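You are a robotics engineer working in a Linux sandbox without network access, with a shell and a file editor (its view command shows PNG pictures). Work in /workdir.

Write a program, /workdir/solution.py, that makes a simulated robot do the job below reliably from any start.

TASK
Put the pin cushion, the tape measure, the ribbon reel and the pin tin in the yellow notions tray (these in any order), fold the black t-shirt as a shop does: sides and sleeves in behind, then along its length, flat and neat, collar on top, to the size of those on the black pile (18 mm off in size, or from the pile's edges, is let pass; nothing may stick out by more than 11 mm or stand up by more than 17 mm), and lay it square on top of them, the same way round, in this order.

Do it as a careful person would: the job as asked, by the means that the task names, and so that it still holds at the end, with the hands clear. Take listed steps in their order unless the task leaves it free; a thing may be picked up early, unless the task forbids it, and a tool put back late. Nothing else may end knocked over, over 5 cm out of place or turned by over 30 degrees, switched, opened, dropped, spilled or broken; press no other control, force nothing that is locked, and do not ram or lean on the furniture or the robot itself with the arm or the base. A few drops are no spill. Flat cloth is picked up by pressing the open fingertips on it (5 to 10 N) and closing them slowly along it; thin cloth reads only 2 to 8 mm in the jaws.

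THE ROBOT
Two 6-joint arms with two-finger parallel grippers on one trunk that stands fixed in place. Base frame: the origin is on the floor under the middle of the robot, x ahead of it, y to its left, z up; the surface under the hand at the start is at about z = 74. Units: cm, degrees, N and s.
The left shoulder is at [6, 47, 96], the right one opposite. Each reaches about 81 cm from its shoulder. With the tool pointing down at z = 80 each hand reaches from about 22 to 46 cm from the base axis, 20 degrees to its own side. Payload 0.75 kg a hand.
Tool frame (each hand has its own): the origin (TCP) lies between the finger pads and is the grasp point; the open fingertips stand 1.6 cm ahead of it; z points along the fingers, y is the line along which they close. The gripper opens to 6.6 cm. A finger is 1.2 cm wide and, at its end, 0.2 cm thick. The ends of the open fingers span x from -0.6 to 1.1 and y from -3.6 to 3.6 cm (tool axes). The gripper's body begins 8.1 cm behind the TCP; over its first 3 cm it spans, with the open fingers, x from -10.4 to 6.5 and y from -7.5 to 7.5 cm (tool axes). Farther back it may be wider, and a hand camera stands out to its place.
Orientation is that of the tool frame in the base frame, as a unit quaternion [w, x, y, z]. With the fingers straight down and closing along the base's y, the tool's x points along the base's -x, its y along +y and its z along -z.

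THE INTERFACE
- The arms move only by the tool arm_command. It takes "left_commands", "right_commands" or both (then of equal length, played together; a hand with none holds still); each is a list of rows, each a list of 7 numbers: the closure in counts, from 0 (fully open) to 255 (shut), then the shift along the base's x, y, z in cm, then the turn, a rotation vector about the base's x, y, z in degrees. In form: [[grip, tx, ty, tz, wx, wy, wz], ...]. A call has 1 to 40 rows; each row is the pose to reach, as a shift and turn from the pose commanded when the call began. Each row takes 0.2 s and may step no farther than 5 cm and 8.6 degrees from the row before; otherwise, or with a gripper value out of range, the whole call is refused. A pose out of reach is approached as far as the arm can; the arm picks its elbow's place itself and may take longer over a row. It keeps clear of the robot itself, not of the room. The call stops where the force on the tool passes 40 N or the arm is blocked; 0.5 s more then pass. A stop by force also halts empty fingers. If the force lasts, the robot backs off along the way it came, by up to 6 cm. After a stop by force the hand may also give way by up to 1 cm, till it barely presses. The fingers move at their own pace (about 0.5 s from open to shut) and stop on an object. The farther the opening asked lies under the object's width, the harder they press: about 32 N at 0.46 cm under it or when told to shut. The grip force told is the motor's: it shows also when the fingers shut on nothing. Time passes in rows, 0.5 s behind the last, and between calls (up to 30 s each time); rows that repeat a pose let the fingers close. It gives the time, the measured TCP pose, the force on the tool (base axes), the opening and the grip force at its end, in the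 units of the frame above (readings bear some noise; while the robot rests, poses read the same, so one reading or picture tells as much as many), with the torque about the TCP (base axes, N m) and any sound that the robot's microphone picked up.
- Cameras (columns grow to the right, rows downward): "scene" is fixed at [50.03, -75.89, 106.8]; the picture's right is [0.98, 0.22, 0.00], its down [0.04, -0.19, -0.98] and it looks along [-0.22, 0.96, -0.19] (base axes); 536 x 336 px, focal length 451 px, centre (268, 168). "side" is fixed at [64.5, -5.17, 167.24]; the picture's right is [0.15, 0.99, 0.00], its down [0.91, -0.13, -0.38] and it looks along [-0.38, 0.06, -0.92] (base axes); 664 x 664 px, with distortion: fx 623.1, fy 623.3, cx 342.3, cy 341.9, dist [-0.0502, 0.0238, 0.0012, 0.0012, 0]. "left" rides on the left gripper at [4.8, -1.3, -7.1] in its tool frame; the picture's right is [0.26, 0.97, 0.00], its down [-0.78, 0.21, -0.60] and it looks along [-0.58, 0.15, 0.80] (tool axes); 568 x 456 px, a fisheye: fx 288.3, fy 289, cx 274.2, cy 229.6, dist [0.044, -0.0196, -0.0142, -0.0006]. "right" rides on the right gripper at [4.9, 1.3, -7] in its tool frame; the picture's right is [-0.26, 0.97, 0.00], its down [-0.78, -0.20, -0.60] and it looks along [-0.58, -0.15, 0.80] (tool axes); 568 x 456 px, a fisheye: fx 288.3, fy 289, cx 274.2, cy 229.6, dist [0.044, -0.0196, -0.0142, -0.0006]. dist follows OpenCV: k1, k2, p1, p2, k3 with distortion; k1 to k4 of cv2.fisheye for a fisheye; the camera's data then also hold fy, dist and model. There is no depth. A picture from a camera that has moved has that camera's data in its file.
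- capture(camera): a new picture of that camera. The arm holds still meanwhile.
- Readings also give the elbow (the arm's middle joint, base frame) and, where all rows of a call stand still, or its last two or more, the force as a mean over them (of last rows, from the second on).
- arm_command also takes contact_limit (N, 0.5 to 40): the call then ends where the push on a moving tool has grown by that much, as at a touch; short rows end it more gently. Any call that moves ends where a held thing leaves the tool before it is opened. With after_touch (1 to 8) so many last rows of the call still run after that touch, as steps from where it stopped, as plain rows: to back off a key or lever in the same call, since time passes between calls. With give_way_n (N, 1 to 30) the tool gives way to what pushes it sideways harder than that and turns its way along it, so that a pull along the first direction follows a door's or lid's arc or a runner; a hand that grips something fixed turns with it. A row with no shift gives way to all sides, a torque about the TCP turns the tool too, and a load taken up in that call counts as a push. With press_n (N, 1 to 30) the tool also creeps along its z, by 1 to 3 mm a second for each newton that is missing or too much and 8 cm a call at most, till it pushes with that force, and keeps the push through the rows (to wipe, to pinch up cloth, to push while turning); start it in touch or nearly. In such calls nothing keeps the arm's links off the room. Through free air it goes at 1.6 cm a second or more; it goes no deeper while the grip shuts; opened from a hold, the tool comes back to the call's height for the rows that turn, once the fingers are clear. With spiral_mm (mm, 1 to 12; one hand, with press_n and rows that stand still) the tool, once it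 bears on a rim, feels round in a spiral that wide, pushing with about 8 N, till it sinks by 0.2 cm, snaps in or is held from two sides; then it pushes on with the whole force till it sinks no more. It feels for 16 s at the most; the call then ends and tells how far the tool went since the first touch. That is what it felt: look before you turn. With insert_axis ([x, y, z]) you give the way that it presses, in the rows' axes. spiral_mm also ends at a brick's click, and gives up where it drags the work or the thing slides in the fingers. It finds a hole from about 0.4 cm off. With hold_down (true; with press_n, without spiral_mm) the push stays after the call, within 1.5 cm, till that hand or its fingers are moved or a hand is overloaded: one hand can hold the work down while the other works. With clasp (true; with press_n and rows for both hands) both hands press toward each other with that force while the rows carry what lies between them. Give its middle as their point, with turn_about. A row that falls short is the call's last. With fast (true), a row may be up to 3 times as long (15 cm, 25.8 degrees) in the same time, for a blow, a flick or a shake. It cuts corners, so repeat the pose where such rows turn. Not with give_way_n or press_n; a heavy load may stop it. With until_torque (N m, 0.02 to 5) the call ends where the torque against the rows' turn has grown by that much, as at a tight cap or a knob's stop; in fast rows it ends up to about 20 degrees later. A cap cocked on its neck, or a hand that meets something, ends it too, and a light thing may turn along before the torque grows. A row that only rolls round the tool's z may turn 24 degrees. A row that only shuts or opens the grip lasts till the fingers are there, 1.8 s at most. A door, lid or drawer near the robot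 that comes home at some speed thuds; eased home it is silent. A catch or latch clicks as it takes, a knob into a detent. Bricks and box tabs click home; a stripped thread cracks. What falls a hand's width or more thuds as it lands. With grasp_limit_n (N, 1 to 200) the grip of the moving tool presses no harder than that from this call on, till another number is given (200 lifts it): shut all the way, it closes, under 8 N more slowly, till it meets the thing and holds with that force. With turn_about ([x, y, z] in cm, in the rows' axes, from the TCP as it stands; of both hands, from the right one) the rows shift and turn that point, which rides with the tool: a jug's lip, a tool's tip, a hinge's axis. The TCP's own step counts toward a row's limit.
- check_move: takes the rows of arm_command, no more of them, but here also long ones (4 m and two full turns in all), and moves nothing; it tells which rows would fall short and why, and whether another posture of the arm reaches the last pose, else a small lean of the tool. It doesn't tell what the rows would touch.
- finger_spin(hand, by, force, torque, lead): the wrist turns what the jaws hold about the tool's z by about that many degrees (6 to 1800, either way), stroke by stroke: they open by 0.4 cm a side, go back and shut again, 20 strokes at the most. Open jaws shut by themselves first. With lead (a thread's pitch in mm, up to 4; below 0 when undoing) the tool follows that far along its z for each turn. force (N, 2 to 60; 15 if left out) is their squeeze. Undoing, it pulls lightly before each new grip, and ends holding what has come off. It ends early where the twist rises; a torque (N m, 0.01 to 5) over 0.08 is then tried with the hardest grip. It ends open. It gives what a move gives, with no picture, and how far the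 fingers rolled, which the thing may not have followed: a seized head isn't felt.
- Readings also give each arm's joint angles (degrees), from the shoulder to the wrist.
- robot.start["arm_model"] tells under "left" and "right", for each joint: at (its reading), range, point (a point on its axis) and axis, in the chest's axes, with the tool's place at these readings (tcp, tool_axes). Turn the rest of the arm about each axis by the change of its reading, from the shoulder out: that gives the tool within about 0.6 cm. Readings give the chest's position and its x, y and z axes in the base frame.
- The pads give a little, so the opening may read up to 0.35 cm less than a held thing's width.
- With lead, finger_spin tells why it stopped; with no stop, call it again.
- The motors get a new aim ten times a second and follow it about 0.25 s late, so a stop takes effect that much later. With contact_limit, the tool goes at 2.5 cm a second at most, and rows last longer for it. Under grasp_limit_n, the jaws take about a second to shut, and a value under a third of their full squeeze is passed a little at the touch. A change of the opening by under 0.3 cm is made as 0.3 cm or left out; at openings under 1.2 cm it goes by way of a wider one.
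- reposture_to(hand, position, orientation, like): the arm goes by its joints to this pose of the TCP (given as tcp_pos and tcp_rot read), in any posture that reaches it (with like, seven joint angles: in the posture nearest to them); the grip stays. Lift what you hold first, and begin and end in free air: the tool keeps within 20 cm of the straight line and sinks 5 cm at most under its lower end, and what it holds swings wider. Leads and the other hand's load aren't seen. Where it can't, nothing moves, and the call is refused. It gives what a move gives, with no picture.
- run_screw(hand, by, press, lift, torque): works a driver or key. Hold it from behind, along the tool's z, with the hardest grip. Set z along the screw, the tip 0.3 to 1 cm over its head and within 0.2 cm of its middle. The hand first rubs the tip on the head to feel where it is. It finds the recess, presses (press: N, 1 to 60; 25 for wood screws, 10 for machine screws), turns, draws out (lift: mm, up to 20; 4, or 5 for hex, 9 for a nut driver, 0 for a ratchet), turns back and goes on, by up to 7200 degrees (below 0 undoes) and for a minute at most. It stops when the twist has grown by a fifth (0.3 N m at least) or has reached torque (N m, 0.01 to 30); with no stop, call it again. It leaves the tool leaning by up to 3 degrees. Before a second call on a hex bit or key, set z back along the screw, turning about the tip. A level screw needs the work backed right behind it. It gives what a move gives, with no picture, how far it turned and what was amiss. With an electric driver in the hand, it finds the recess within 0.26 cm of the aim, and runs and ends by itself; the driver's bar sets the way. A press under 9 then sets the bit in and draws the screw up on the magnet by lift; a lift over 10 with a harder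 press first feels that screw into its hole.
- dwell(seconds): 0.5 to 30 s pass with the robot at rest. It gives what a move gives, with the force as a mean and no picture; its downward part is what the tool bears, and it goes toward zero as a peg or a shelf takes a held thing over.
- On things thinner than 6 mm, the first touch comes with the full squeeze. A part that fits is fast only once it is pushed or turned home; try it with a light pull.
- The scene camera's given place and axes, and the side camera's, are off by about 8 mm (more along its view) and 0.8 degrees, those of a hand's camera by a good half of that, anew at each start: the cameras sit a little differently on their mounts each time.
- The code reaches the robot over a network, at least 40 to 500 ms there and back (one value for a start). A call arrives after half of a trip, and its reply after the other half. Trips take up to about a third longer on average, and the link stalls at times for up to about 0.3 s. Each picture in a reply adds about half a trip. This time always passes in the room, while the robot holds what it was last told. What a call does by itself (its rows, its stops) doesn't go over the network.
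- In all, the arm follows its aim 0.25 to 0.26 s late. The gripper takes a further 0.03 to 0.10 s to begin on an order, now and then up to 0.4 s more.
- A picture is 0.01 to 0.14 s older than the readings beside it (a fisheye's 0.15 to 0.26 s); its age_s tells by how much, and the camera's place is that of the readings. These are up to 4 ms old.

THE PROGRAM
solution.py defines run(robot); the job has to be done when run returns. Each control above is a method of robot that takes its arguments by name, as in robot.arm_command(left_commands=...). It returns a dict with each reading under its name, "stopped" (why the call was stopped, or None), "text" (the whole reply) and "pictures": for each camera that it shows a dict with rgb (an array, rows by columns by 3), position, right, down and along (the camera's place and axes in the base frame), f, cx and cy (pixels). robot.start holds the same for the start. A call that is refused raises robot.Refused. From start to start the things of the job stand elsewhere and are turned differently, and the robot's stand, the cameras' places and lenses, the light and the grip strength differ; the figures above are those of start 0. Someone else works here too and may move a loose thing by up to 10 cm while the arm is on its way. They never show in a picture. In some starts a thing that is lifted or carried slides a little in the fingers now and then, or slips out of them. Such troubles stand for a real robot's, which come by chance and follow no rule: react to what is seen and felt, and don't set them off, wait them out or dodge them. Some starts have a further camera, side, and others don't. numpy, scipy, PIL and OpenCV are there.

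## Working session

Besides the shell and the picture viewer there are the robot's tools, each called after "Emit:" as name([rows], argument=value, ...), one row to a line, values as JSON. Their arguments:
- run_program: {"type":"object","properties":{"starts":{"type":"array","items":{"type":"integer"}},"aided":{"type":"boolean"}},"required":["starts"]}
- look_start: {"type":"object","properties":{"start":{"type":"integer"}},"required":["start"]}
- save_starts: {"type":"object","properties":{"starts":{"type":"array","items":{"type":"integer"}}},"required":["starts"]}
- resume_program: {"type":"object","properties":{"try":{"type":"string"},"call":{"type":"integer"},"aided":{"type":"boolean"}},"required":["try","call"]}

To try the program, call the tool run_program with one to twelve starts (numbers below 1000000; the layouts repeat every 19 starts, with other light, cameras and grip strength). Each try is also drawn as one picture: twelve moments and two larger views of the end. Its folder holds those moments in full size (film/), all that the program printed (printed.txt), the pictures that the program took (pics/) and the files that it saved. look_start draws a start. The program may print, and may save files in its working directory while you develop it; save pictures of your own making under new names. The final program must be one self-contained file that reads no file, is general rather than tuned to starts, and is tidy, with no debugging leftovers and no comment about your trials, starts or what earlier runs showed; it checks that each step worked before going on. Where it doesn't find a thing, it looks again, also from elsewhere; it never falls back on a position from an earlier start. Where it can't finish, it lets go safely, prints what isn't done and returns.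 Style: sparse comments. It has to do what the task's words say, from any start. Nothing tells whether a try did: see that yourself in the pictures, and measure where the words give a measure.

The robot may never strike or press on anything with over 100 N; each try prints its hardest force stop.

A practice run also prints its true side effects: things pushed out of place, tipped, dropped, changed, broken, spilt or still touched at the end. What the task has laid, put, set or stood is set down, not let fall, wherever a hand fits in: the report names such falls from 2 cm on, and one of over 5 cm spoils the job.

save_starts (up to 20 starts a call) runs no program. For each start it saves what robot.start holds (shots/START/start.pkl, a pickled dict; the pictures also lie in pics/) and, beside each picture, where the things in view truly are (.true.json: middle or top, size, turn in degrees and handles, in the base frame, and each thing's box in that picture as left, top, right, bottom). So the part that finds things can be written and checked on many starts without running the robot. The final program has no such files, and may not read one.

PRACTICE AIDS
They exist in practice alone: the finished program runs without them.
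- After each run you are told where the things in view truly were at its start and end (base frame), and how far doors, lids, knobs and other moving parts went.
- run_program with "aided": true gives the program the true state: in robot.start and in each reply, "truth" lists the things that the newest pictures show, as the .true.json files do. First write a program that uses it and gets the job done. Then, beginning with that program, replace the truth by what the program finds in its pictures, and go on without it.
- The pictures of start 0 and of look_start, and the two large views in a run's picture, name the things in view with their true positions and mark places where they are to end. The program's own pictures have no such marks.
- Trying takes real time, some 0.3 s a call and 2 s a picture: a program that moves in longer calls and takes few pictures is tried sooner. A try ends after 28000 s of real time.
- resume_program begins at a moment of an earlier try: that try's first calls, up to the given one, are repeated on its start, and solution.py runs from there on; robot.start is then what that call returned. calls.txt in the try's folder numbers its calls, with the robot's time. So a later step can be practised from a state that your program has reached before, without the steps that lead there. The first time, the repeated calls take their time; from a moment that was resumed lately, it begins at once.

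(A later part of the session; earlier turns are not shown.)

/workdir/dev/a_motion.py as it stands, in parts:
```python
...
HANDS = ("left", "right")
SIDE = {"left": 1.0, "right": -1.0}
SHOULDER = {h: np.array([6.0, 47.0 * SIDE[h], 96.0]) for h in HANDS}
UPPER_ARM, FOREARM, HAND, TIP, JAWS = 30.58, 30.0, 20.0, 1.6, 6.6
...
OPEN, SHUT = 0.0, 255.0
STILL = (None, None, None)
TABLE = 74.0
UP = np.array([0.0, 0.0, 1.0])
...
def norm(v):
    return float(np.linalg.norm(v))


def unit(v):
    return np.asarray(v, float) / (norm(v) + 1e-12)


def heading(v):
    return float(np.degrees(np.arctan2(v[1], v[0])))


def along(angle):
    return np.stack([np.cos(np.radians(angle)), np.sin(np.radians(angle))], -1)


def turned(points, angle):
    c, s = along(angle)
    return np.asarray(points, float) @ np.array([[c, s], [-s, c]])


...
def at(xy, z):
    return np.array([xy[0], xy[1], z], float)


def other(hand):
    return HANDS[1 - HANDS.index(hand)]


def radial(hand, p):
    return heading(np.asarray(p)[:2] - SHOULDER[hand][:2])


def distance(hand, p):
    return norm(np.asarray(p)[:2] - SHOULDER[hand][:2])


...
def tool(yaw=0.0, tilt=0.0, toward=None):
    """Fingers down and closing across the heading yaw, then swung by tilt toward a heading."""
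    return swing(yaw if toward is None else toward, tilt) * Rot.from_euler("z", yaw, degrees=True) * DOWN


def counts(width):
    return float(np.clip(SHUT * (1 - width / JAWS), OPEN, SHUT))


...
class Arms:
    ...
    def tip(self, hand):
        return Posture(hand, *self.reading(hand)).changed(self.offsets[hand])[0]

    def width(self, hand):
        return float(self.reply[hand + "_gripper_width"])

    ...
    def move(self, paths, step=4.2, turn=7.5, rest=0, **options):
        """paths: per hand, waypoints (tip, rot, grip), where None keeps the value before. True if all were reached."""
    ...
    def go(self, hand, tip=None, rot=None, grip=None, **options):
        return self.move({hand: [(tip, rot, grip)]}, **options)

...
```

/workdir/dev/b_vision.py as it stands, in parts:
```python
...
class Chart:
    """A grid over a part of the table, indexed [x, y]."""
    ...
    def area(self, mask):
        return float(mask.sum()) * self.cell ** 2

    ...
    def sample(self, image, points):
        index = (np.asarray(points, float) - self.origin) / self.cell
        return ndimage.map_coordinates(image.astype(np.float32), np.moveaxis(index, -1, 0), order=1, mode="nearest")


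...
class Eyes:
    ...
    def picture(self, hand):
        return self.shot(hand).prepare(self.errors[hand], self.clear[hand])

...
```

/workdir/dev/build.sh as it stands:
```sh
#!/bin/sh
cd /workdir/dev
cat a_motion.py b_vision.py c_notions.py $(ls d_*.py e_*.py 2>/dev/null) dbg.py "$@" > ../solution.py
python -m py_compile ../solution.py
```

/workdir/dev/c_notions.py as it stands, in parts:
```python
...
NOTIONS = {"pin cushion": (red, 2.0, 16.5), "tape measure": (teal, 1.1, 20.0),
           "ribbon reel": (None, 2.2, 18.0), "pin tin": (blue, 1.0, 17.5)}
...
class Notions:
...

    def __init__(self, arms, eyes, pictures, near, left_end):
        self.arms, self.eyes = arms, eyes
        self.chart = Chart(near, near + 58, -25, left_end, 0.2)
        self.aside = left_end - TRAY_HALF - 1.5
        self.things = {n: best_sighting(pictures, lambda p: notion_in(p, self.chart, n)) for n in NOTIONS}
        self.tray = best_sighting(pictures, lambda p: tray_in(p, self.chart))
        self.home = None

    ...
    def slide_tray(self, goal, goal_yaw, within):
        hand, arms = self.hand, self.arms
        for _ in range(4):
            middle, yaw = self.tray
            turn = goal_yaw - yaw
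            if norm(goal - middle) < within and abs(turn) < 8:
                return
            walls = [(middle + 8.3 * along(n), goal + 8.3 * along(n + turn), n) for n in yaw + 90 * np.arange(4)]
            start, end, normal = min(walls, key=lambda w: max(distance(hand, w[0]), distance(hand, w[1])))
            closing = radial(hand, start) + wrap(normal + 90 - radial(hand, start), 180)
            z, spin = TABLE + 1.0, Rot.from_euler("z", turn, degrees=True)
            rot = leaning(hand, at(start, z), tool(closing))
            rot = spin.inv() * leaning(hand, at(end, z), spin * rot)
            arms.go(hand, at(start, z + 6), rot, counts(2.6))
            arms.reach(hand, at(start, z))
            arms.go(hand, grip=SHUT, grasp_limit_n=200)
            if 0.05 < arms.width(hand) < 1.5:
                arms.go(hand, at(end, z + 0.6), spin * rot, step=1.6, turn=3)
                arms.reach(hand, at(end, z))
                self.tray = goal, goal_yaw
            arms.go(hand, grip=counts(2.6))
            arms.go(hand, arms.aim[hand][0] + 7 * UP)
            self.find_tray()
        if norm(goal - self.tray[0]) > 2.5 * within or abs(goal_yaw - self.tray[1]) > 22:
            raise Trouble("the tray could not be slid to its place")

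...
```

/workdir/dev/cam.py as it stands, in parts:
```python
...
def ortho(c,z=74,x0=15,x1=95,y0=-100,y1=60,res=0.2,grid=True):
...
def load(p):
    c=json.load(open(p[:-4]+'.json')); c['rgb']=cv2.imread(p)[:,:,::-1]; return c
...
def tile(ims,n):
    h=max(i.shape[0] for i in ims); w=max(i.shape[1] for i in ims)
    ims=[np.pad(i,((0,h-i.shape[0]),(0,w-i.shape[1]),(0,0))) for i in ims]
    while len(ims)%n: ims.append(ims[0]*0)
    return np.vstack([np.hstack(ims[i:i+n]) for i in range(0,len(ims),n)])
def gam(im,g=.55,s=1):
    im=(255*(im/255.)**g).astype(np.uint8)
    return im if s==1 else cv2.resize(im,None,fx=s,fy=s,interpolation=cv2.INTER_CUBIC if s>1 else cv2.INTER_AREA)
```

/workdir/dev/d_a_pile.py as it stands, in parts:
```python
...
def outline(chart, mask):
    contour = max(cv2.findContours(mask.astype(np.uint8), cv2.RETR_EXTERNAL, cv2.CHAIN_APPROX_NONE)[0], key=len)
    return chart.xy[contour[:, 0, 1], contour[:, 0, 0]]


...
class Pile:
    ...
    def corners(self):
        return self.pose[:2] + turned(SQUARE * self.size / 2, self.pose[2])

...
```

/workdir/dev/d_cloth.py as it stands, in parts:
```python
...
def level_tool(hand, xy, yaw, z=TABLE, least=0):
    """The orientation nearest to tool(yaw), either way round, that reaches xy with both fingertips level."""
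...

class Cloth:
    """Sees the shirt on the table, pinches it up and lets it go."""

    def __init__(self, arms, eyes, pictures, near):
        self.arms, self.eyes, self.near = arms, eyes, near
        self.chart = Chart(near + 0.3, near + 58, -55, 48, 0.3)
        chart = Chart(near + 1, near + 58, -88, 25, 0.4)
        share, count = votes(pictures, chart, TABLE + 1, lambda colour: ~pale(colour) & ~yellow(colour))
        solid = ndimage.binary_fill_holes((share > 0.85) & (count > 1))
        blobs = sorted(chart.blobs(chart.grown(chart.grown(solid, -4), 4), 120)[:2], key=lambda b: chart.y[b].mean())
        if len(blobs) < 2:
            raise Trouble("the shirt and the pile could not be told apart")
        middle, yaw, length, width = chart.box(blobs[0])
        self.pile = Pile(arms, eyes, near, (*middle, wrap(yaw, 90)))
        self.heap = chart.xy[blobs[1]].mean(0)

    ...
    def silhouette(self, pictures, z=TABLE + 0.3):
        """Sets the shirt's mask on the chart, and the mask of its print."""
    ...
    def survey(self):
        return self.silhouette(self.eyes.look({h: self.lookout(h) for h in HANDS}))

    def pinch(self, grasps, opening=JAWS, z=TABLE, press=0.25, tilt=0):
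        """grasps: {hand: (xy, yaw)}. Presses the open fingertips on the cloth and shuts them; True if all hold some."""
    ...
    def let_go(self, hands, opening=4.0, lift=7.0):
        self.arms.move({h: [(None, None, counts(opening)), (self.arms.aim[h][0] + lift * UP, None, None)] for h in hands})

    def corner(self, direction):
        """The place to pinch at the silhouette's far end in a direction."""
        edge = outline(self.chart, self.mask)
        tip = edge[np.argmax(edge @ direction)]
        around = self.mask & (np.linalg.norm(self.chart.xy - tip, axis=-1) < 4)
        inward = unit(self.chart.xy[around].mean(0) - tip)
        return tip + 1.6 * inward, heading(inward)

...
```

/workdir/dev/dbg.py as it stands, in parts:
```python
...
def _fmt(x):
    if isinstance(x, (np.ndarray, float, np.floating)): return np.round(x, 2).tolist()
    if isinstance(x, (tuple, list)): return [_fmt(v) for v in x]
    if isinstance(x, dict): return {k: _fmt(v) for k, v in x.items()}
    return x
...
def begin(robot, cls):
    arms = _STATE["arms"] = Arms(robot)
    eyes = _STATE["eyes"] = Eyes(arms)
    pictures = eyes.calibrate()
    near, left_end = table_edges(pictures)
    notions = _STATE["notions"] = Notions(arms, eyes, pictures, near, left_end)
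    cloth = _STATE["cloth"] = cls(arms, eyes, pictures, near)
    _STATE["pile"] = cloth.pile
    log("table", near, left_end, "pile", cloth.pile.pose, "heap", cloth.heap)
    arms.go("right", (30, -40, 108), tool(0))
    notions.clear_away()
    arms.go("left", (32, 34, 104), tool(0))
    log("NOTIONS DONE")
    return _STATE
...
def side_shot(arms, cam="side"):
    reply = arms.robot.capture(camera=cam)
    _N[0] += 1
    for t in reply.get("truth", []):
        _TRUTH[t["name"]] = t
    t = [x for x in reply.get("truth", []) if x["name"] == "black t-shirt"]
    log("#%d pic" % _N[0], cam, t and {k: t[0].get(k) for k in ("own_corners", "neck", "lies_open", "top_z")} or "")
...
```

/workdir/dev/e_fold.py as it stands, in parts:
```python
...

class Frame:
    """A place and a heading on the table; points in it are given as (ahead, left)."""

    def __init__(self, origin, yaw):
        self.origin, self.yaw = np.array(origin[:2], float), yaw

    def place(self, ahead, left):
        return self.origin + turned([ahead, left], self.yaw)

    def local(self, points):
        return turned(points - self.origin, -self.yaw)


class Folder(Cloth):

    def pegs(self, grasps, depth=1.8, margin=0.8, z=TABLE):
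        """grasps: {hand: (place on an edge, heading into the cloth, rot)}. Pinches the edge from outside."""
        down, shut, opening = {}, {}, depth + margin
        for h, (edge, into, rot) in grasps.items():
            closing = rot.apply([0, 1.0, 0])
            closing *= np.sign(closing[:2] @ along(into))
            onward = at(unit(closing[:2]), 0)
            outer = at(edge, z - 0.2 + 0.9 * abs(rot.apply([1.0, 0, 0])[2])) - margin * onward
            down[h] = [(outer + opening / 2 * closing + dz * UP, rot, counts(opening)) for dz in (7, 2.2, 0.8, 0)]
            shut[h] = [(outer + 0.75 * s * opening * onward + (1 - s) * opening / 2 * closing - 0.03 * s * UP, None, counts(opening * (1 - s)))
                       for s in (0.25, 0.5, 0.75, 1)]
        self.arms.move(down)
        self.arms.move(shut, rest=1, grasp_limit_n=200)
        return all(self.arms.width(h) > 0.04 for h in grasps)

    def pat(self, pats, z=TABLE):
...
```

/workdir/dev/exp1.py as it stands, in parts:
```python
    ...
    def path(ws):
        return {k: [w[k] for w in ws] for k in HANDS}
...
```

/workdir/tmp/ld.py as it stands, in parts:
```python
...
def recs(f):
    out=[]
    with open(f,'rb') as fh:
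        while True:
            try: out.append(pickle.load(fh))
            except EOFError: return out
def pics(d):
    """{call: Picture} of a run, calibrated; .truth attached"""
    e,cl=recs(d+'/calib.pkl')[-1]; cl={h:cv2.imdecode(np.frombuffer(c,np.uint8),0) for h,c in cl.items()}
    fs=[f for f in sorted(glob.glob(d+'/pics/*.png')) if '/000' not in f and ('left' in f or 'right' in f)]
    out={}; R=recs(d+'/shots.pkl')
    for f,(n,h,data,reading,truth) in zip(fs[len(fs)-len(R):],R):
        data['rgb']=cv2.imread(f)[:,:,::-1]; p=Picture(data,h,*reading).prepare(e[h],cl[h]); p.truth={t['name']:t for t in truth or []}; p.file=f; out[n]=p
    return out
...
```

View /workdir/tmp/a.png

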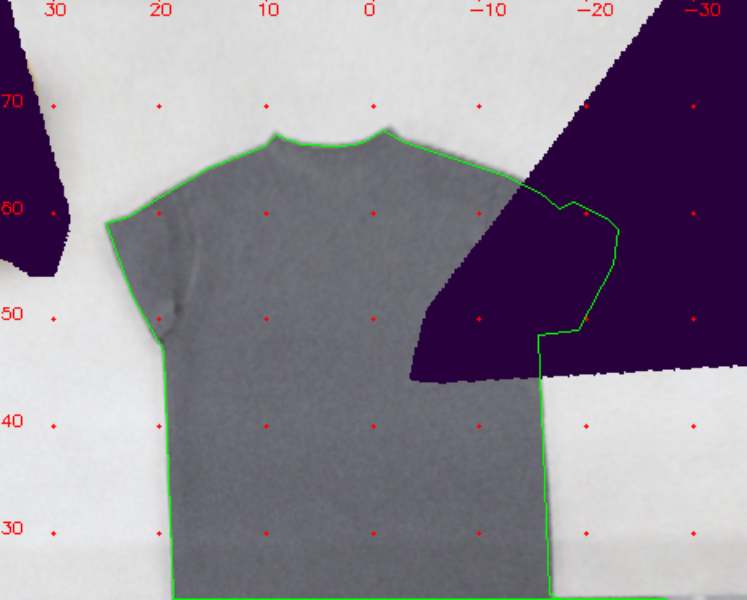

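```bash
cd /workdir; cp dev/d_cloth.py dev/old/d_cloth_v2.py; python - <<'E'
s=open('dev/d_cloth.py').read()
s=s[:s.index("    def corner(self, direction):")]
s=s.replace('''class Cloth:
''','''class Slip(Trouble):
    """The cloth got away or does not lie as it should; it can be taken up anew."""


class Frame:
    """A place and a heading on the table; points in it are given as (ahead, left)."""

    def __init__(self, origin, yaw):
        self.origin, self.yaw = np.array(origin[:2], float), yaw

    def place(self, ahead, left):
        return self.origin + turned([ahead, left], self.yaw)

    def local(self, points):
        return turned(points - self.origin, -self.yaw)


class Cloth:
''')
s=s.replace("def __init__(self, arms, eyes, pictures, near):","def __init__(self, arms, eyes, pictures, near, left_end):").replace("-55, 48, 0.3)","-55, min(left_end - 1, 48), 0.3)")
s=s.replace('''        return all(self.arms.width(h) > 0.04 for h in grasps)
''','''        return all(map(self.holds, grasps))

    def holds(self, hand):
        return self.arms.grip[hand] == SHUT and self.arms.width(hand) > 0.04

    def bear(self, paths, hands=HANDS, **options):
        """A move with cloth in these hands."""
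        if not self.arms.move(paths, **options) or not all(map(self.holds, hands)):
            raise Slip("the shirt slipped from the fingers")
''')
s+='''    def extreme(self, direction):
        edge = outline(self.chart, self.mask)
        return edge[np.argmax(edge @ direction)]

    def corner(self, tip):
        """The place to pinch a tip of the silhouette, and the heading into the cloth there."""
        around = self.mask & (np.linalg.norm(self.chart.xy - tip, axis=-1) < 4)
        inward = unit(self.chart.xy[around].mean(0) - tip)
        return tip + 1.6 * inward, heading(inward)

    def covered(self, frame, ahead, left):
        """The share of an oblong, given by its ranges in a frame, that the silhouette covers."""
        points = np.stack(np.meshgrid(np.arange(*ahead, 0.5), np.arange(*left, 0.5)), -1)
        return float(self.chart.sample(self.mask, frame.origin + turned(points, frame.yaw)).mean())

    def shove(self, spots, shift, z=0.6):
        """Slides the shirt under a light press of the fingertips at spots {hand: xy}."""
        paths = {}
        for h, xy in spots.items():
            far = max(xy, xy + shift, key=lambda p: distance(h, p))
            rot = level_tool(h, far, radial(h, far), TABLE, 24)
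            low = TABLE + z + 0.9 * norm(rot.apply([0, 0, 1.0])[:2]) - 0.5
            paths[h] = [(at(xy, low + dz), rot, counts(2.0)) for dz in (6, 1.4, 0)]
        self.arms.move(paths)
        self.arms.move({h: [(path[-1][0] + at(shift, dz), None, None) for dz in (0, 1.5, 6)] for h, path in paths.items()}, step=1.8)
'''
open('dev/d_cloth.py','w').write(s)
e=open('dev/e_fold.py').read()
i,j=e.index("class Frame:"),e.index("class Folder")
e=e[:i]+e[j:]
e=e.replace("class Folder(Cloth)","class Folder(Spreader)")
open('dev/e_fold.py','w').write(e)
d=open('dev/dbg.py').read()
d=d.replace("cls(arms, eyes, pictures, near)","cls(arms, eyes, pictures, near, left_end)")
open('dev/dbg.py','w').write(d)
E
cat > dev/d_spread.py <<'E'


# ---------------------------------------------------------------- spreading the shirt out

LENGTH, HALF = 48.5, 17.2
SHAPE = np.array([[-1.3, 0], [-1, 3], [0, 5.2], [-5.5, 17.5], [-9, 24.5], [-18.5, 21.5], [-19.5, HALF], [-LENGTH, HALF]])


class Spreader(Cloth):
    """Works the shirt from any heap to lying flat, face down, with its hem toward the robot."""

    def trail(self, hand):
        """Lets the shirt hang from one hand, then draws it out over the table, so that its lowest point trails last."""
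        s, free, arms = SIDE[hand], other(hand), self.arms
        x = max(self.near + 15, 38)
        top = np.array([x, s * (47 - np.sqrt(70 ** 2 - (x - 6) ** 2)), 132])
        end = np.array([x - 8, top[1] + 57 * s, 91])
        self.bear({hand: [(arms.aim[hand][0] + 8 * UP, None, None), (top, tool(radial(hand, top), 60), None), STILL, STILL,
                          (end, tool(radial(hand, end), 15), None)],
                   free: [(arms.aim[free][0] + 8 * UP, None, OPEN), ((x - 10, -38 * s, 104), tool(), None), STILL, STILL,
                          ((x - 5, -10 * s, 101), tool(40 * s), None)]}, [hand], rest=2)
        return unit(top[:2] - end[:2])

    def chain(self, hand):
        """From one hold, the hands take the lowest point in turn, till they have two opposite corners."""
        arms = self.arms
        for _ in range(4):
            way, free = self.trail(hand), other(hand)
            watch = arms.aim[free]
            for _ in range(3):
                self.silhouette([self.eyes.picture(free)])
                xy, yaw = self.corner(self.extreme(way))
                log("LOWEST", free, xy, yaw)
                side_shot(arms)
                if self.pinch({free: (xy, yaw)}):
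                    break
                self.let_go([free])
                arms.go(free, *watch, OPEN, rest=2)
            else:
                raise Slip("the shirt's lowest point could not be pinched")
            span, hand = norm(arms.tip(hand) - arms.tip(free)) + 1, free
            log("SPAN", span)
            if span > 50:
                break
        self.stretch(span, self.near + 3.5, 35)

    def side_by_side(self, span, yaw, toward, points, **options):
        """Moves both hands, span apart, through points (x, z, tilt)."""
        self.bear({h: [((x, s * span / 2, z), tool(-yaw * s, tilt, -toward * s), None) for x, z, tilt in points]
                   for h, s in SIDE.items()}, **options)

    def raise_both(self, z):
        self.bear({h: [(at(self.arms.aim[h][0], z), None, None)] for h in HANDS})

    def stretch(self, span, end, drop):
        """Hangs the shirt between the hands and lays it down toward the robot."""
        end = max(end, 28)
        self.raise_both(92)
        self.side_by_side(span, 50, 50, [(48, TABLE + drop + 8, 40), (end + drop + 3, TABLE + drop + 4, 50), (end, TABLE + 2, 10)])
        self.let_go(HANDS)

    def take(self, grasps, opening=JAWS):
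        """Pinches with both hands; returns how far they are apart."""
        if not self.pinch(grasps, opening):
            self.let_go(HANDS)
            raise Slip("a corner of the shirt could not be pinched")
        return norm(grasps["left"][0] - grasps["right"][0]) + 0.5

    def sleeves(self):
        """If the shirt lies folded from a hem corner to a sleeve: where to pinch that sleeve and the one that shows beyond."""
        tips = {h: self.extreme([-0.4, s]) for h, s in SIDE.items()}
        fold = Frame((tips["left"] + tips["right"]) / 2, heading(tips["left"] - tips["right"]) - 90)
        far = self.extreme(along(fold.yaw))
        ahead, left = fold.local(far)
        log("diagonal?", tips, ahead, left)
        if norm(tips["left"] - tips["right"]) > 49 and 26 < ahead < 37 and 4 < abs(left) < 20:
            tips["left" if left > 0 else "right"] = far
            return {h: self.corner(tip) for h, tip in tips.items()}

    def hem(self, way):
        """The hem's corners, if it lies open at the far (way 1) or the near (way -1) side."""
        tips = {h: self.extreme([way, s]) for h, s in SIDE.items()}
        half = norm(tips["left"] - tips["right"]) / 2
        edge = Frame((tips["left"] + tips["right"]) / 2, heading(tips["left"] - tips["right"]) + 90 * way)
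        inside = self.covered(edge, (1.5, 16), (2 - half, half - 2))
        beside = self.covered(edge, (0, 14), (half + 2.5, half + 6)) + self.covered(edge, (0, 14), (-half - 6, -half - 2.5))
        log("hem?", tips, half, inside, beside)
        if abs(half - HALF) < 1.8 and inside > 0.94 and beside < 0.1:
            return tips

    def lay_by_hem(self, tips):
        """Hangs the shirt from its hem and draws it down toward the robot in one sweep."""
        span = self.take({h: (self.corner(tips[h])[0], -75 * s) for h, s in SIDE.items()}, 4.5)
        self.raise_both(84)
        self.side_by_side(span, 90, 22, [(48, 125, 60)])
        self.side_by_side(span, 90, 22, [(71, 124, 80), (69, 116, 72), (50, 97, 45), (30, 77, 10), (25, 75.5, 0)], step=4.6, turn=8)
        self.let_go(HANDS)

    def fit_shape(self):
        """Frame between the collar's tips of a shirt that lies flat, collar away; None if it does not."""
        sheet = Chart(-75, 25, -45, 45, 0.3)
        polygon = (np.vstack([SHAPE, SHAPE[::-1] * [1, -1]]) - sheet.origin)[:, ::-1] / sheet.cell
        inside = cv2.fillPoly(np.zeros(sheet.x.shape, np.uint8), [np.round(polygon).astype(np.int32)], 1)
        depth = sheet.cell * (ndimage.distance_transform_edt(inside) - ndimage.distance_transform_edt(1 - inside))
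        edge = outline(self.chart, self.mask)
        edge = edge[edge[:, 0] > self.near + 1.5]

        def misses(pose):
            return sheet.sample(depth, Frame(pose, pose[2]).local(edge))

        start = [edge[:, 0].max(), self.chart.y[self.mask].mean(), 0]
        pose = least_squares(misses, start, loss="cauchy", x_scale=[1, 1, 2], diff_step=None, max_nfev=40).x
        frame = Frame(pose, pose[2])
        body = np.abs(frame.local(edge)[:, 1]) < HALF + 2
        log("flat?", pose, np.percentile(np.abs(misses(pose)[body]), [50, 90, 100]), self.chart.area(self.print))
        if np.percentile(np.abs(misses(pose)[body]), 90) < 2 and abs(frame.yaw) < 20:
            return frame

    def take_any(self):
        """Pinches the tip within reach that lies farthest from the shirt's middle."""
        middle = self.chart.xy[self.mask].mean(0)
        hand = "right" if middle[1] < 3 else "left"
        edge = outline(self.chart, self.mask)
        price = 5 * np.maximum(np.linalg.norm(edge - SHOULDER[hand][:2], axis=1) - 66, 0) + 5 * np.maximum(max(self.near, 25) + 2 - edge[:, 0], 0)
        self.pinch({hand: self.corner(edge[np.argmax(np.linalg.norm(edge - middle, axis=1) - price)])})

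    def advance(self):
        """One step toward the flat lay, chosen by how the shirt lies; returns its frame once it is flat and face down."""
        for hand in HANDS:
            if self.holds(hand):
                return self.chain(hand)
        self.survey()
        side_shot(self.arms)
        frame = self.fit_shape()
        if frame and self.chart.area(self.print) < 10:
            return frame
        if frame:
            # Face up: with the hands on each other's sides of the shirt, the next lay comes out face down.
            self.pinch({"right": (frame.place(max(self.near + 4, 31) - frame.origin[0], 11), 70)})
        elif tips := self.hem(1):
            middle = (tips["left"] + tips["right"]) / 2
            if max(distance(h, tips[h]) for h in HANDS) > 69:
                self.shove({h: middle + [-9, 11 * s] for h, s in SIDE.items()}, np.array([60, 0]) - middle)
            else:
                self.lay_by_hem(tips)
        elif grasps := self.sleeves():
            self.stretch(self.take(grasps), 28, 38)
        else:
            self.take_any()
E
python - <<'E'
s=open('/workdir/dev/d_spread.py').read()
s=s.replace('''        for _ in range(4):
            way, free = self.trail(hand), other(hand)
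''','''        for _ in range(4):
            way, free = self.trail(hand), other(hand)
''').replace(", diff_step=None","")
s=s.replace('''            return sheet.sample(depth, Frame(pose, pose[2]).local(edge))''','''            return sheet.sample(depth, Frame(pose, pose[2]).local(edge))''')
open('/workdir/dev/d_spread.py','w').write(s)
b=open('/workdir/dev/b_vision.py').read()
b=b.replace("image.astype(np.float32), np.moveaxis","image.astype(float), np.moveaxis")
open('/workdir/dev/b_vision.py','w').write(b)
E
cat > dev/exp23.py <<'E'


def run(robot):
    S = begin(robot, Folder)
    c, arms = S["cloth"], S["arms"]
    for k in range(7):
        try:
            log("STEP", k)
            if c.advance():
                log("FLAT")
                print("flat", k)
                break
        except Slip as e:
            log("SLIP", e)
    else:
        c.survey(); side_shot(arms)
E
dev/build.sh exp23.py; cat > tmp/t2.py <<'E'
exec(open('tmp/ld.py').read())
log=lambda *a: print(*[_fmt(x) for x in a])
for d,ks in (('017_start12',(108,109)),('009_start1',(96,97)),('009_start4',(98,99)),('009_start12',(91,92))):
    P=pics('runs/'+d)
    st=recs('runs/'+d+'/state.pkl')[-1][1]['cloth'][1]
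    c=object.__new__(Folder); c.near=st['near']; c.chart=Chart(*st['chart']); c.without_pile=lambda p,ch: ch.y>-32
    c.silhouette([P[k] for k in ks]); print(d)
    t=time.time(); print(bool(c.fit_shape()),bool(c.hem(1)),bool(c.sleeves()),time.time()-t)
E
python tmp/t2.py
```

```text
017_start12
flat? [67.27, 2.27, 1.25] [0.45, 0.8, 1.95] 0.0
hem? {'left': [59.15, 24.5], 'right': [59.45, -22.0]} 23.25 0.93 0.0
diagonal? {'left': [24.05, 18.8], 'right': [24.05, -16.6]} 43.8 -2.4
True False False 0.028748035430908203
009_start1
flat? [53.13, -12.76, -36.46] [0.76, 12.95, 17.29] 0.0
hem? {'left': [59.9, 12.2], 'right': [50.3, -16.9]} 15.32 0.98 0.75
diagonal? {'left': [29.0, 26.3], 'right': [30.2, -27.4]} 30.58 12.07
False False True 0.03152751922607422
009_start4
flat? [55.93, -2.0, 9.37] [1.64, 13.47, 17.26] 0.0
hem? {'left': [52.35, 8.3], 'right': [51.75, -24.7]} 16.5 1.0 0.64
diagonal? {'left': [36.75, 23.9], 'right': [34.35, -24.7]} 21.93 -12.13
False False False 0.02912116050720215
009_start12
flat? [63.97, -1.35, 0.58] [1.84, 10.98, 15.0] 16.74
hem? {'left': [63.35, 13.7], 'right': [61.85, -19.6]} 16.67 1.0 0.0
diagonal? {'left': [28.55, 24.5], 'right': [28.85, -24.7]} 34.73 13.59
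False True True 0.01666569709777832
```

Emit:
run_program(starts=[0,2,4,6,9,13], aided=true)

```text
start 0: the program crashed; ended at 204 s after 104 calls; force stops 0; side effects: fold tee is still touched; picture: runs/032_start0/film.png
truly, at the start (base frame, cm): pin cushion middle [36.3, 24.5, 75.6], turned -104.0 degrees; yellow notions tray top [52.1, 22.6, 74.4], turned 93.0 degrees; tape measure middle [40.9, 1.6, 75.0], turned 3.0 degrees; ribbon reel middle [35.2, 12.5, 75.1], turned 147.0 degrees; pin tin middle [33.7, 4.4, 75.0], turned -103.0 degrees; black t-shirt middle [47.1, -18.7, 77.0], its own corners (two of the hem, then the upper outer ends) [[39.0, -18.8, 74.2], [46.7, -21.8, 74.4], [48.2, -27.3, 74.1], [39.4, -11.6, 74.1]], the middle of its top edge [57.3, -18.5, 74.9], 18% lying open; notions tray middle [52.1, 22.6, 75.5], turned -87.0 degrees
truly, at the end (base frame, cm): pin cushion middle [68.4, 36.5, 76.0], turned -74.0 degrees; yellow notions tray top [64.5, 39.7, 74.4], turned 90.0 degrees; tape measure middle [68.3, 43.6, 75.4], turned 53.0 degrees; ribbon reel middle [62.2, 36.5, 75.5], turned -169.0 degrees; pin tin middle [61.5, 43.4, 75.4], turned -4.0 degrees; black t-shirt middle [33.2, 25.3, 78.2], its own corners (two of the hem, then the upper outer ends) [[43.4, 19.2, 76.7], [29.7, 41.2, 90.5], [29.3, 41.8, 93.5], [36.5, 2.7, 74.1]], the middle of its top edge [40.0, 28.5, 74.3], 29% lying open; notions tray middle [64.5, 39.7, 75.5], turned -90.0 degrees
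Traceback (most recent call last):
  File "solution.py", line 1415, in run
    if c.advance():
       ~~~~~~~~~^^
  File "solution.py", line 1151, in advance
    return self.chain(hand)
           ~~~~~~~~~~^^^^^^
  File "solution.py", line 1051, in chain
    self.silhouette([self.eyes.picture(free)])
    ~~~~~~~~~~~~~~~^^^^^^^^^^^^^^^^^^^^^^^^^^^
  File "solution.py", line 961, in silhouette
    raise Trouble("the shirt is not to be seen")
<run_path>.Trouble: the shirt is not to be seen

start 2: the program ran to its end; ended at 239 s after 121 calls; force stops 0; side effects: none; picture: runs/032_start2/film.png
truly, at the start (base frame, cm): pin cushion middle [42.5, 35.1, 75.6], turned -86.0 degrees; yellow notions tray top [59.3, 21.1, 74.4], turned 58.0 degrees; tape measure middle [42.1, 15.5, 75.0], turned -54.0 degrees; ribbon reel middle [37.0, 26.9, 75.1], turned -101.0 degrees; pin tin middle [30.9, 17.5, 75.0], turned -132.0 degrees; black t-shirt middle [54.2, -8.5, 77.0], its own corners (two of the hem, then the upper outer ends) [[46.5, -6.2, 74.2], [53.0, -11.3, 74.4], [52.7, -17.0, 74.1], [49.0, 0.6, 74.1]], the middle of its top edge [64.0, -11.4, 74.9], 18% lying open; notions tray middle [59.3, 21.1, 75.5], turned -122.0 degrees
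truly, at the end (base frame, cm): pin cushion middle [68.7, 36.9, 76.0], turned -47.0 degrees; yellow notions tray top [64.8, 40.0, 74.4], turned 91.0 degrees; tape measure middle [69.0, 43.8, 75.4], turned -15.0 degrees; ribbon reel middle [62.1, 36.7, 75.5], turned -78.0 degrees; pin tin middle [61.7, 43.7, 75.4], turned -93.0 degrees; black t-shirt middle [47.8, 1.1, 74.4], its own corners (two of the hem, then the upper outer ends) [[23.8, -17.0, 75.2], [23.0, 16.1, 74.3], [58.9, 18.7, 74.1], [62.7, -15.3, 75.8]], the middle of its top edge [70.2, 2.0, 74.2], 91% lying open
flat 3

start 4: the program ran to its end; ended at 190 s after 128 calls; force stops 0; side effects: none; picture: runs/032_start4/film.png
truly, at the start (base frame, cm): pin cushion middle [43.3, 22.3, 75.6], turned -124.0 degrees; yellow notions tray top [62.5, 7.5, 74.4], turned 89.0 degrees; tape measure middle [36.3, 7.7, 75.0], turned -33.0 degrees; ribbon reel middle [34.8, 20.1, 75.1], turned -114.0 degrees; pin tin middle [47.8, 2.2, 75.0], turned -110.0 degrees; black t-shirt middle [52.1, -31.8, 77.0], its own corners (two of the hem, then the upper outer ends) [[44.0, -32.1, 74.2], [51.8, -34.9, 74.4], [53.3, -40.4, 74.1], [44.2, -24.8, 74.1]], the middle of its top edge [62.3, -31.4, 74.9], 18% lying open; notions tray middle [62.5, 7.5, 75.5], turned -91.0 degrees
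truly, at the end (base frame, cm): pin cushion middle [68.5, 36.0, 76.0], turned -100.0 degrees; yellow notions tray top [64.4, 39.1, 74.4], turned 90.0 degrees; tape measure middle [68.4, 42.7, 75.4], turned 16.0 degrees; ribbon reel middle [61.6, 35.9, 75.5], turned -83.0 degrees; pin tin middle [61.6, 42.9, 75.4], turned -94.0 degrees; black t-shirt middle [52.0, -31.7, 77.0], its own corners (two of the hem, then the upper outer ends) [[44.0, -32.1, 74.2], [51.8, -34.9, 74.4], [53.5, -40.5, 74.1], [44.2, -24.8, 74.1]], the middle of its top edge [62.3, -31.4, 74.9], 18% lying open

start 6: the program crashed; ended at 316 s after 156 calls; force stops 1, the hardest at 40 N; side effects: fold tee is still touched; picture: runs/032_start6/film.png
truly, at the start (base frame, cm): pin cushion middle [48.7, 32.9, 75.6], turned -174.0 degrees; yellow notions tray top [64.9, 28.1, 74.4], turned 121.0 degrees; tape measure middle [41.5, 11.0, 75.0], turned -36.0 degrees; ribbon reel middle [31.2, 25.5, 75.1], turned -104.0 degrees; pin tin middle [32.5, 14.0, 75.0], turned -56.0 degrees; black t-shirt middle [56.0, -20.3, 77.0], its own corners (two of the hem, then the upper outer ends) [[47.9, -19.8, 74.2], [55.4, -23.4, 74.4], [56.3, -29.0, 74.1], [48.9, -12.6, 74.1]], the middle of its top edge [66.2, -21.0, 74.9], 18% lying open; notions tray middle [64.9, 28.1, 75.5], turned -59.0 degrees
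truly, at the end (base frame, cm): pin cushion middle [67.3, 36.5, 76.0], turned 175.0 degrees; yellow notions tray top [63.5, 39.7, 74.4], turned 90.0 degrees; tape measure middle [67.1, 43.6, 75.4], turned 7.0 degrees; ribbon reel middle [61.1, 36.6, 75.5], turned -74.0 degrees; pin tin middle [61.0, 43.7, 75.4], turned -4.0 degrees; black t-shirt middle [32.6, 31.4, 78.9], its own corners (two of the hem, then the upper outer ends) [[29.3, 34.3, 84.4], [33.7, 42.8, 74.2], [29.6, 42.2, 91.9], [41.4, 20.3, 74.7]], the middle of its top edge [32.7, 29.3, 75.2], 24% lying open; notions tray middle [63.5, 39.7, 75.5], turned -90.0 degrees; folded black t-shirt middle [39.6, -46.0, 79.2], turned -86.0 degrees; folded black t-shirt middle [40.3, -46.2, 77.1], turned -85.0 degrees
Traceback (most recent call last):
  File "solution.py", line 1415, in run
    if c.advance():
       ~~~~~~~~~^^
  File "solution.py", line 1151, in advance
    return self.chain(hand)
           ~~~~~~~~~~^^^^^^
  File "solution.py", line 1051, in chain
    self.silhouette([self.eyes.picture(free)])
    ~~~~~~~~~~~~~~~^^^^^^^^^^^^^^^^^^^^^^^^^^^
  File "solution.py", line 961, in silhouette
    raise Trouble("the shirt is not to be seen")
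<run_path>.Trouble: the shirt is not to be seen

start 9: the program ran to its end; ended at 257 s after 130 calls; force stops 0; side effects: none; picture: runs/032_start9/film.png
truly, at the start (base frame, cm): pin cushion middle [41.3, 40.4, 75.6], turned -104.0 degrees; yellow notions tray top [55.1, 25.2, 74.4], turned 81.0 degrees; tape measure middle [31.7, 29.1, 75.0], turned 3.0 degrees; ribbon reel middle [33.3, 37.9, 75.1], turned -85.0 degrees; pin tin middle [30.8, 16.8, 75.0], turned -103.0 degrees; black t-shirt middle [55.9, -15.3, 77.0], its own corners (two of the hem, then the upper outer ends) [[47.9, -16.1, 74.2], [55.8, -18.4, 74.4], [57.8, -23.7, 74.1], [47.6, -8.9, 74.1]], the middle of its top edge [66.0, -14.1, 74.9], 18% lying open; notions tray middle [55.1, 25.2, 75.5], turned -99.0 degrees
truly, at the end (base frame, cm): pin cushion middle [67.5, 36.4, 76.0], turned -84.0 degrees; yellow notions tray top [63.5, 39.8, 74.4], turned 90.0 degrees; tape measure middle [66.5, 43.2, 75.4], turned 74.0 degrees; ribbon reel middle [60.4, 36.2, 75.5], turned -76.0 degrees; pin tin middle [60.2, 43.2, 75.4], turned -93.0 degrees; black t-shirt middle [46.5, 0.1, 74.4], its own corners (two of the hem, then the upper outer ends) [[22.2, -14.8, 74.8], [24.0, 15.2, 75.9], [60.3, 23.5, 75.0], [59.1, -25.4, 75.1]], the middle of its top edge [68.6, 0.1, 74.2], 92% lying open
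flat 4

start 13: the program ran to its end; ended at 274 s after 129 calls; force stops 1, the hardest at 40 N; side effects: none; picture: runs/032_start13/film.png
truly, at the start (base frame, cm): pin cushion middle [40.3, 33.8, 75.6], turned -57.0 degrees; yellow notions tray top [58.3, 31.2, 74.4], turned 60.0 degrees; tape measure middle [31.0, 11.4, 75.0], turned 10.0 degrees; ribbon reel middle [38.6, 25.3, 75.1], turned -100.0 degrees; pin tin middle [31.3, 23.6, 75.0], turned -66.0 degrees; black t-shirt middle [58.3, -16.3, 77.0], its own corners (two of the hem, then the upper outer ends) [[51.2, -12.6, 74.2], [56.6, -18.9, 74.4], [55.3, -24.4, 74.1], [54.8, -6.4, 74.1]], the middle of its top edge [67.5, -20.8, 74.9], 18% lying open; notions tray middle [58.3, 31.2, 75.5], turned -120.0 degrees
truly, at the end (base frame, cm): pin cushion middle [67.7, 36.7, 76.0], turned -36.0 degrees; yellow notions tray top [63.7, 40.1, 74.4], turned 91.0 degrees; tape measure middle [67.2, 44.0, 75.4], turned 61.0 degrees; ribbon reel middle [60.8, 36.8, 75.5], turned -77.0 degrees; pin tin middle [60.8, 43.8, 75.4], turned -3.0 degrees; black t-shirt middle [47.4, 3.8, 74.4], its own corners (two of the hem, then the upper outer ends) [[25.8, -14.8, 75.6], [24.9, 15.7, 76.3], [56.7, 29.5, 74.8], [61.8, -20.8, 74.3]], the middle of its top edge [69.6, 6.2, 74.2], 92% lying open
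flat 4
```

```bash
cd /workdir; cat > tmp/k.sh <<'E'
#!/bin/bash
# key lines of a run: k.sh RUN [width]
sed -n '/NOTIONS DONE/,$p;' runs/$1/log.txt > tmp/_l; [ -s tmp/_l ] || cp runs/$1/log.txt tmp/_l
grep -E "STEP|LOWEST|SPAN|SLIP|FLAT|\?|NOTOK|TEXT|pic side|[A-Z]{4,}" tmp/_l | sed -e "s/'own_corners'/c/; s/'lies_open'/open/; s/{'grasp_limit_n': 200}//; s/, /,/g; s/^\[ *[0-9]*\] //; s/,'top_z.*//; s/'stops so far[^']*',//" | cut -c1-${2:-150}
E
chmod +x tmp/k.sh; for s in 0 4 6; do echo == $s; grep table runs/032_start$s/log.txt; tmp/k.sh 032_start$s | grep -v '?' | head -40; done
```

```text
== 0
[  61] table 18.75 54.5 pile [45.15, -62.89, -15.95] heap [47.0, -18.84]
NOTIONS DONE
STEP 0
#94 pic side {c: [[39.0,-18.8,74.2],[46.7,-21.8,74.4],[48.2,-27.3,74.1],[39.4,-11.6,74.1]],'neck': [57.3,-18.5,74.9],open: 0.18
STEP 1
LOWEST left [31.86,-7.95] -128.42
#100 pic side {c: [[36.2,-23.7,75.7],[30.0,-7.3,74.2],[33.6,-6.6,76.3],[32.0,-41.4,90.9]],'neck': [36.6,-30.8,75.4],open: 0.24
SPAN 38.42
== 4
[  59] table 29.25 54.5 pile [56.48, -58.37, -14.83] heap [52.74, -31.33]
NOTIONS DONE
STEP 0
#86 pic side {c: [[44.0,-32.1,74.2],[51.8,-34.9,74.4],[53.3,-40.4,74.1],[44.2,-24.8,74.1]],'neck': [62.3,-31.4,74.9],open: 0.18
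STEP 1
#92 pic side {c: [[44.0,-32.1,74.2],[51.8,-34.9,74.4],[53.4,-40.4,74.1],[44.2,-24.8,74.1]],'neck': [62.3,-31.4,74.9],open: 0.18
STEP 2
#98 pic side {c: [[44.0,-32.1,74.2],[51.8,-34.9,74.4],[53.4,-40.4,74.1],[44.2,-24.8,74.1]],'neck': [62.3,-31.4,74.9],open: 0.18
STEP 3
#104 pic side {c: [[44.0,-32.1,74.2],[51.8,-34.9,74.4],[53.4,-40.4,74.1],[44.2,-24.8,74.1]],'neck': [62.3,-31.4,74.9],open: 0.18
STEP 4
#110 pic side {c: [[44.0,-32.1,74.2],[51.8,-34.9,74.4],[53.4,-40.5,74.1],[44.2,-24.8,74.1]],'neck': [62.3,-31.4,74.9],open: 0.18
STEP 5
#116 pic side {c: [[44.0,-32.1,74.2],[51.8,-34.9,74.4],[53.4,-40.5,74.1],[44.2,-24.8,74.1]],'neck': [62.3,-31.4,74.9],open: 0.18
STEP 6
#122 pic side {c: [[44.0,-32.1,74.2],[51.8,-34.9,74.4],[53.5,-40.5,74.1],[44.2,-24.8,74.1]],'neck': [62.3,-31.4,74.9],open: 0.18
#128 pic side {c: [[44.0,-32.1,74.2],[51.8,-34.9,74.4],[53.5,-40.5,74.1],[44.2,-24.8,74.1]],'neck': [62.3,-31.4,74.9],open: 0.18
== 6
[  59] table 24.0 55.75 pile [40.0, -46.6, 0.0] heap [56.26, -20.39]
NOTIONS DONE
STEP 0
#90 pic side {c: [[47.9,-19.8,74.2],[55.4,-23.4,74.4],[56.3,-29.0,74.1],[48.9,-12.6,74.1]],'neck': [66.2,-21.0,74.9],open: 0.18
STEP 1
LOWEST left [31.72,-8.0] -92.92
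#96 pic side {c: [[38.9,-23.7,76.6],[30.9,-8.9,74.2],[31.1,-5.9,75.4],[32.0,-41.6,91.8]],'neck': [39.5,-31.1,74.2],open: 0.24
SPAN 38.45
LOWEST right [37.15,3.46] 113.95
#101 pic side {c: [[40.3,17.9,75.4],[30.7,40.9,90.0],[28.4,42.1,92.0],[37.6,2.9,74.4]],'neck': [41.1,30.6,74.2],open: 0.31
SPAN 43.88
LOWEST left [33.78,1.6] -94.2
#106 pic side {c: [[38.9,-11.1,77.6],[33.8,-1.7,74.1],[33.6,3.4,75.3],[31.4,-42.3,92.1]],'neck': [41.1,-24.3,75.4],open: 0.3
#108 t=173.5 l 6 to [33.8,1.6,73.7] tilt 0 err [-0.7,-0.1,0.8] F [-1,2,4] w 0.32  stopped in row 5 (left hand): the force on the tool passed its limit
TEXT ['stopped in row 5 (left hand): the force on the tool passed its limit at 40 N (the readings are from after the stop); the commanded pose is now 
SPAN 47.68
LOWEST right [38.88,-1.97] 116.68
#111 pic side {c: [[39.4,-4.0,74.2],[30.7,19.4,74.1],[28.7,42.7,91.5],[46.4,7.6,74.8]],'neck': [31.9,28.8,74.2],open: 0.32
SPAN 49.04
STEP 2
#120 pic side {c: [[30.7,-27.8,74.2],[51.8,-4.9,74.1],[27.1,26.6,74.8],[52.9,-17.3,75.2]],'neck': [49.2,10.5,74.2],open: 0.48
STEP 3
LOWEST left [36.59,5.23] -101.31
#126 pic side {c: [[29.2,-42.5,91.3],[32.8,-26.2,74.1],[36.7,6.8,74.8],[38.4,-20.8,74.7]],'neck': [30.5,0.0,76.5],open: 0.28
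SPAN 51.38
STEP 4
#135 pic side {c: [[28.2,-27.2,74.2],[51.4,-3.8,74.3],[26.2,25.4,75.4],[49.0,2.5,75.2]],'neck': [31.2,19.7,74.2],open: 0.37
STEP 5
LOWEST left [33.13,2.56] -74.49
#141 pic side {c: [[29.0,-42.5,91.2],[34.4,-27.2,74.2],[31.6,4.1,74.3],[43.4,-14.0,75.3]],'neck': [34.2,-8.0,74.1],open: 0.29
SPAN 48.52
LOWEST right [42.21,5.35] 128.37
#146 pic side {c: [[27.0,6.9,74.4],[41.7,13.2,78.0],[28.2,42.0,90.0],[42.0,4.8,74.8]],'neck': [32.5,27.4,74.2],open: 0.3
SPAN 42.82
LOWEST left [34.15,-4.1] -141.5
#151 pic side {c: [[22.9,-12.1,75.0],[40.7,-12.7,77.7],[35.7,-3.1,75.1],[31.5,-42.0,90.7]],'neck': [36.9,-23.5,77.9],open: 0.28
SPAN 41.74
```

```bash
cd /workdir; cat > tmp/v.py <<'E'
"""v.py N run... : last N side orthos (N<0: first) of each run"""
exec(open('tmp/ld.py').read())
import cam
rows=[]
n=int(sys.argv[1]); cols=int(os.environ.get('C',4))
for d in sys.argv[2:]:
    fs=[f for f in sorted(glob.glob('runs/'+d+'/pics/*.png')) if '/000' not in f and ('side' in f or 'scene' in f)]
    fs=fs[-n:] if n>0 else fs[:-n]
    for f in fs:
        if 'side' in f: rows.append(gam(cam.ortho(cam.load(f),74,16,80,-46,46,.27),.55))
        else: rows.append(gam(cv2.resize(cv2.imread(f)[:,30:512],(341,238)),.55))
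rows=[cv2.resize(r,(341,238)) for r in rows]
cv2.imwrite('tmp/a.png',tile(rows,cols))
E
python tmp/v.py 12 032_start6
```

```text
(no output)
```

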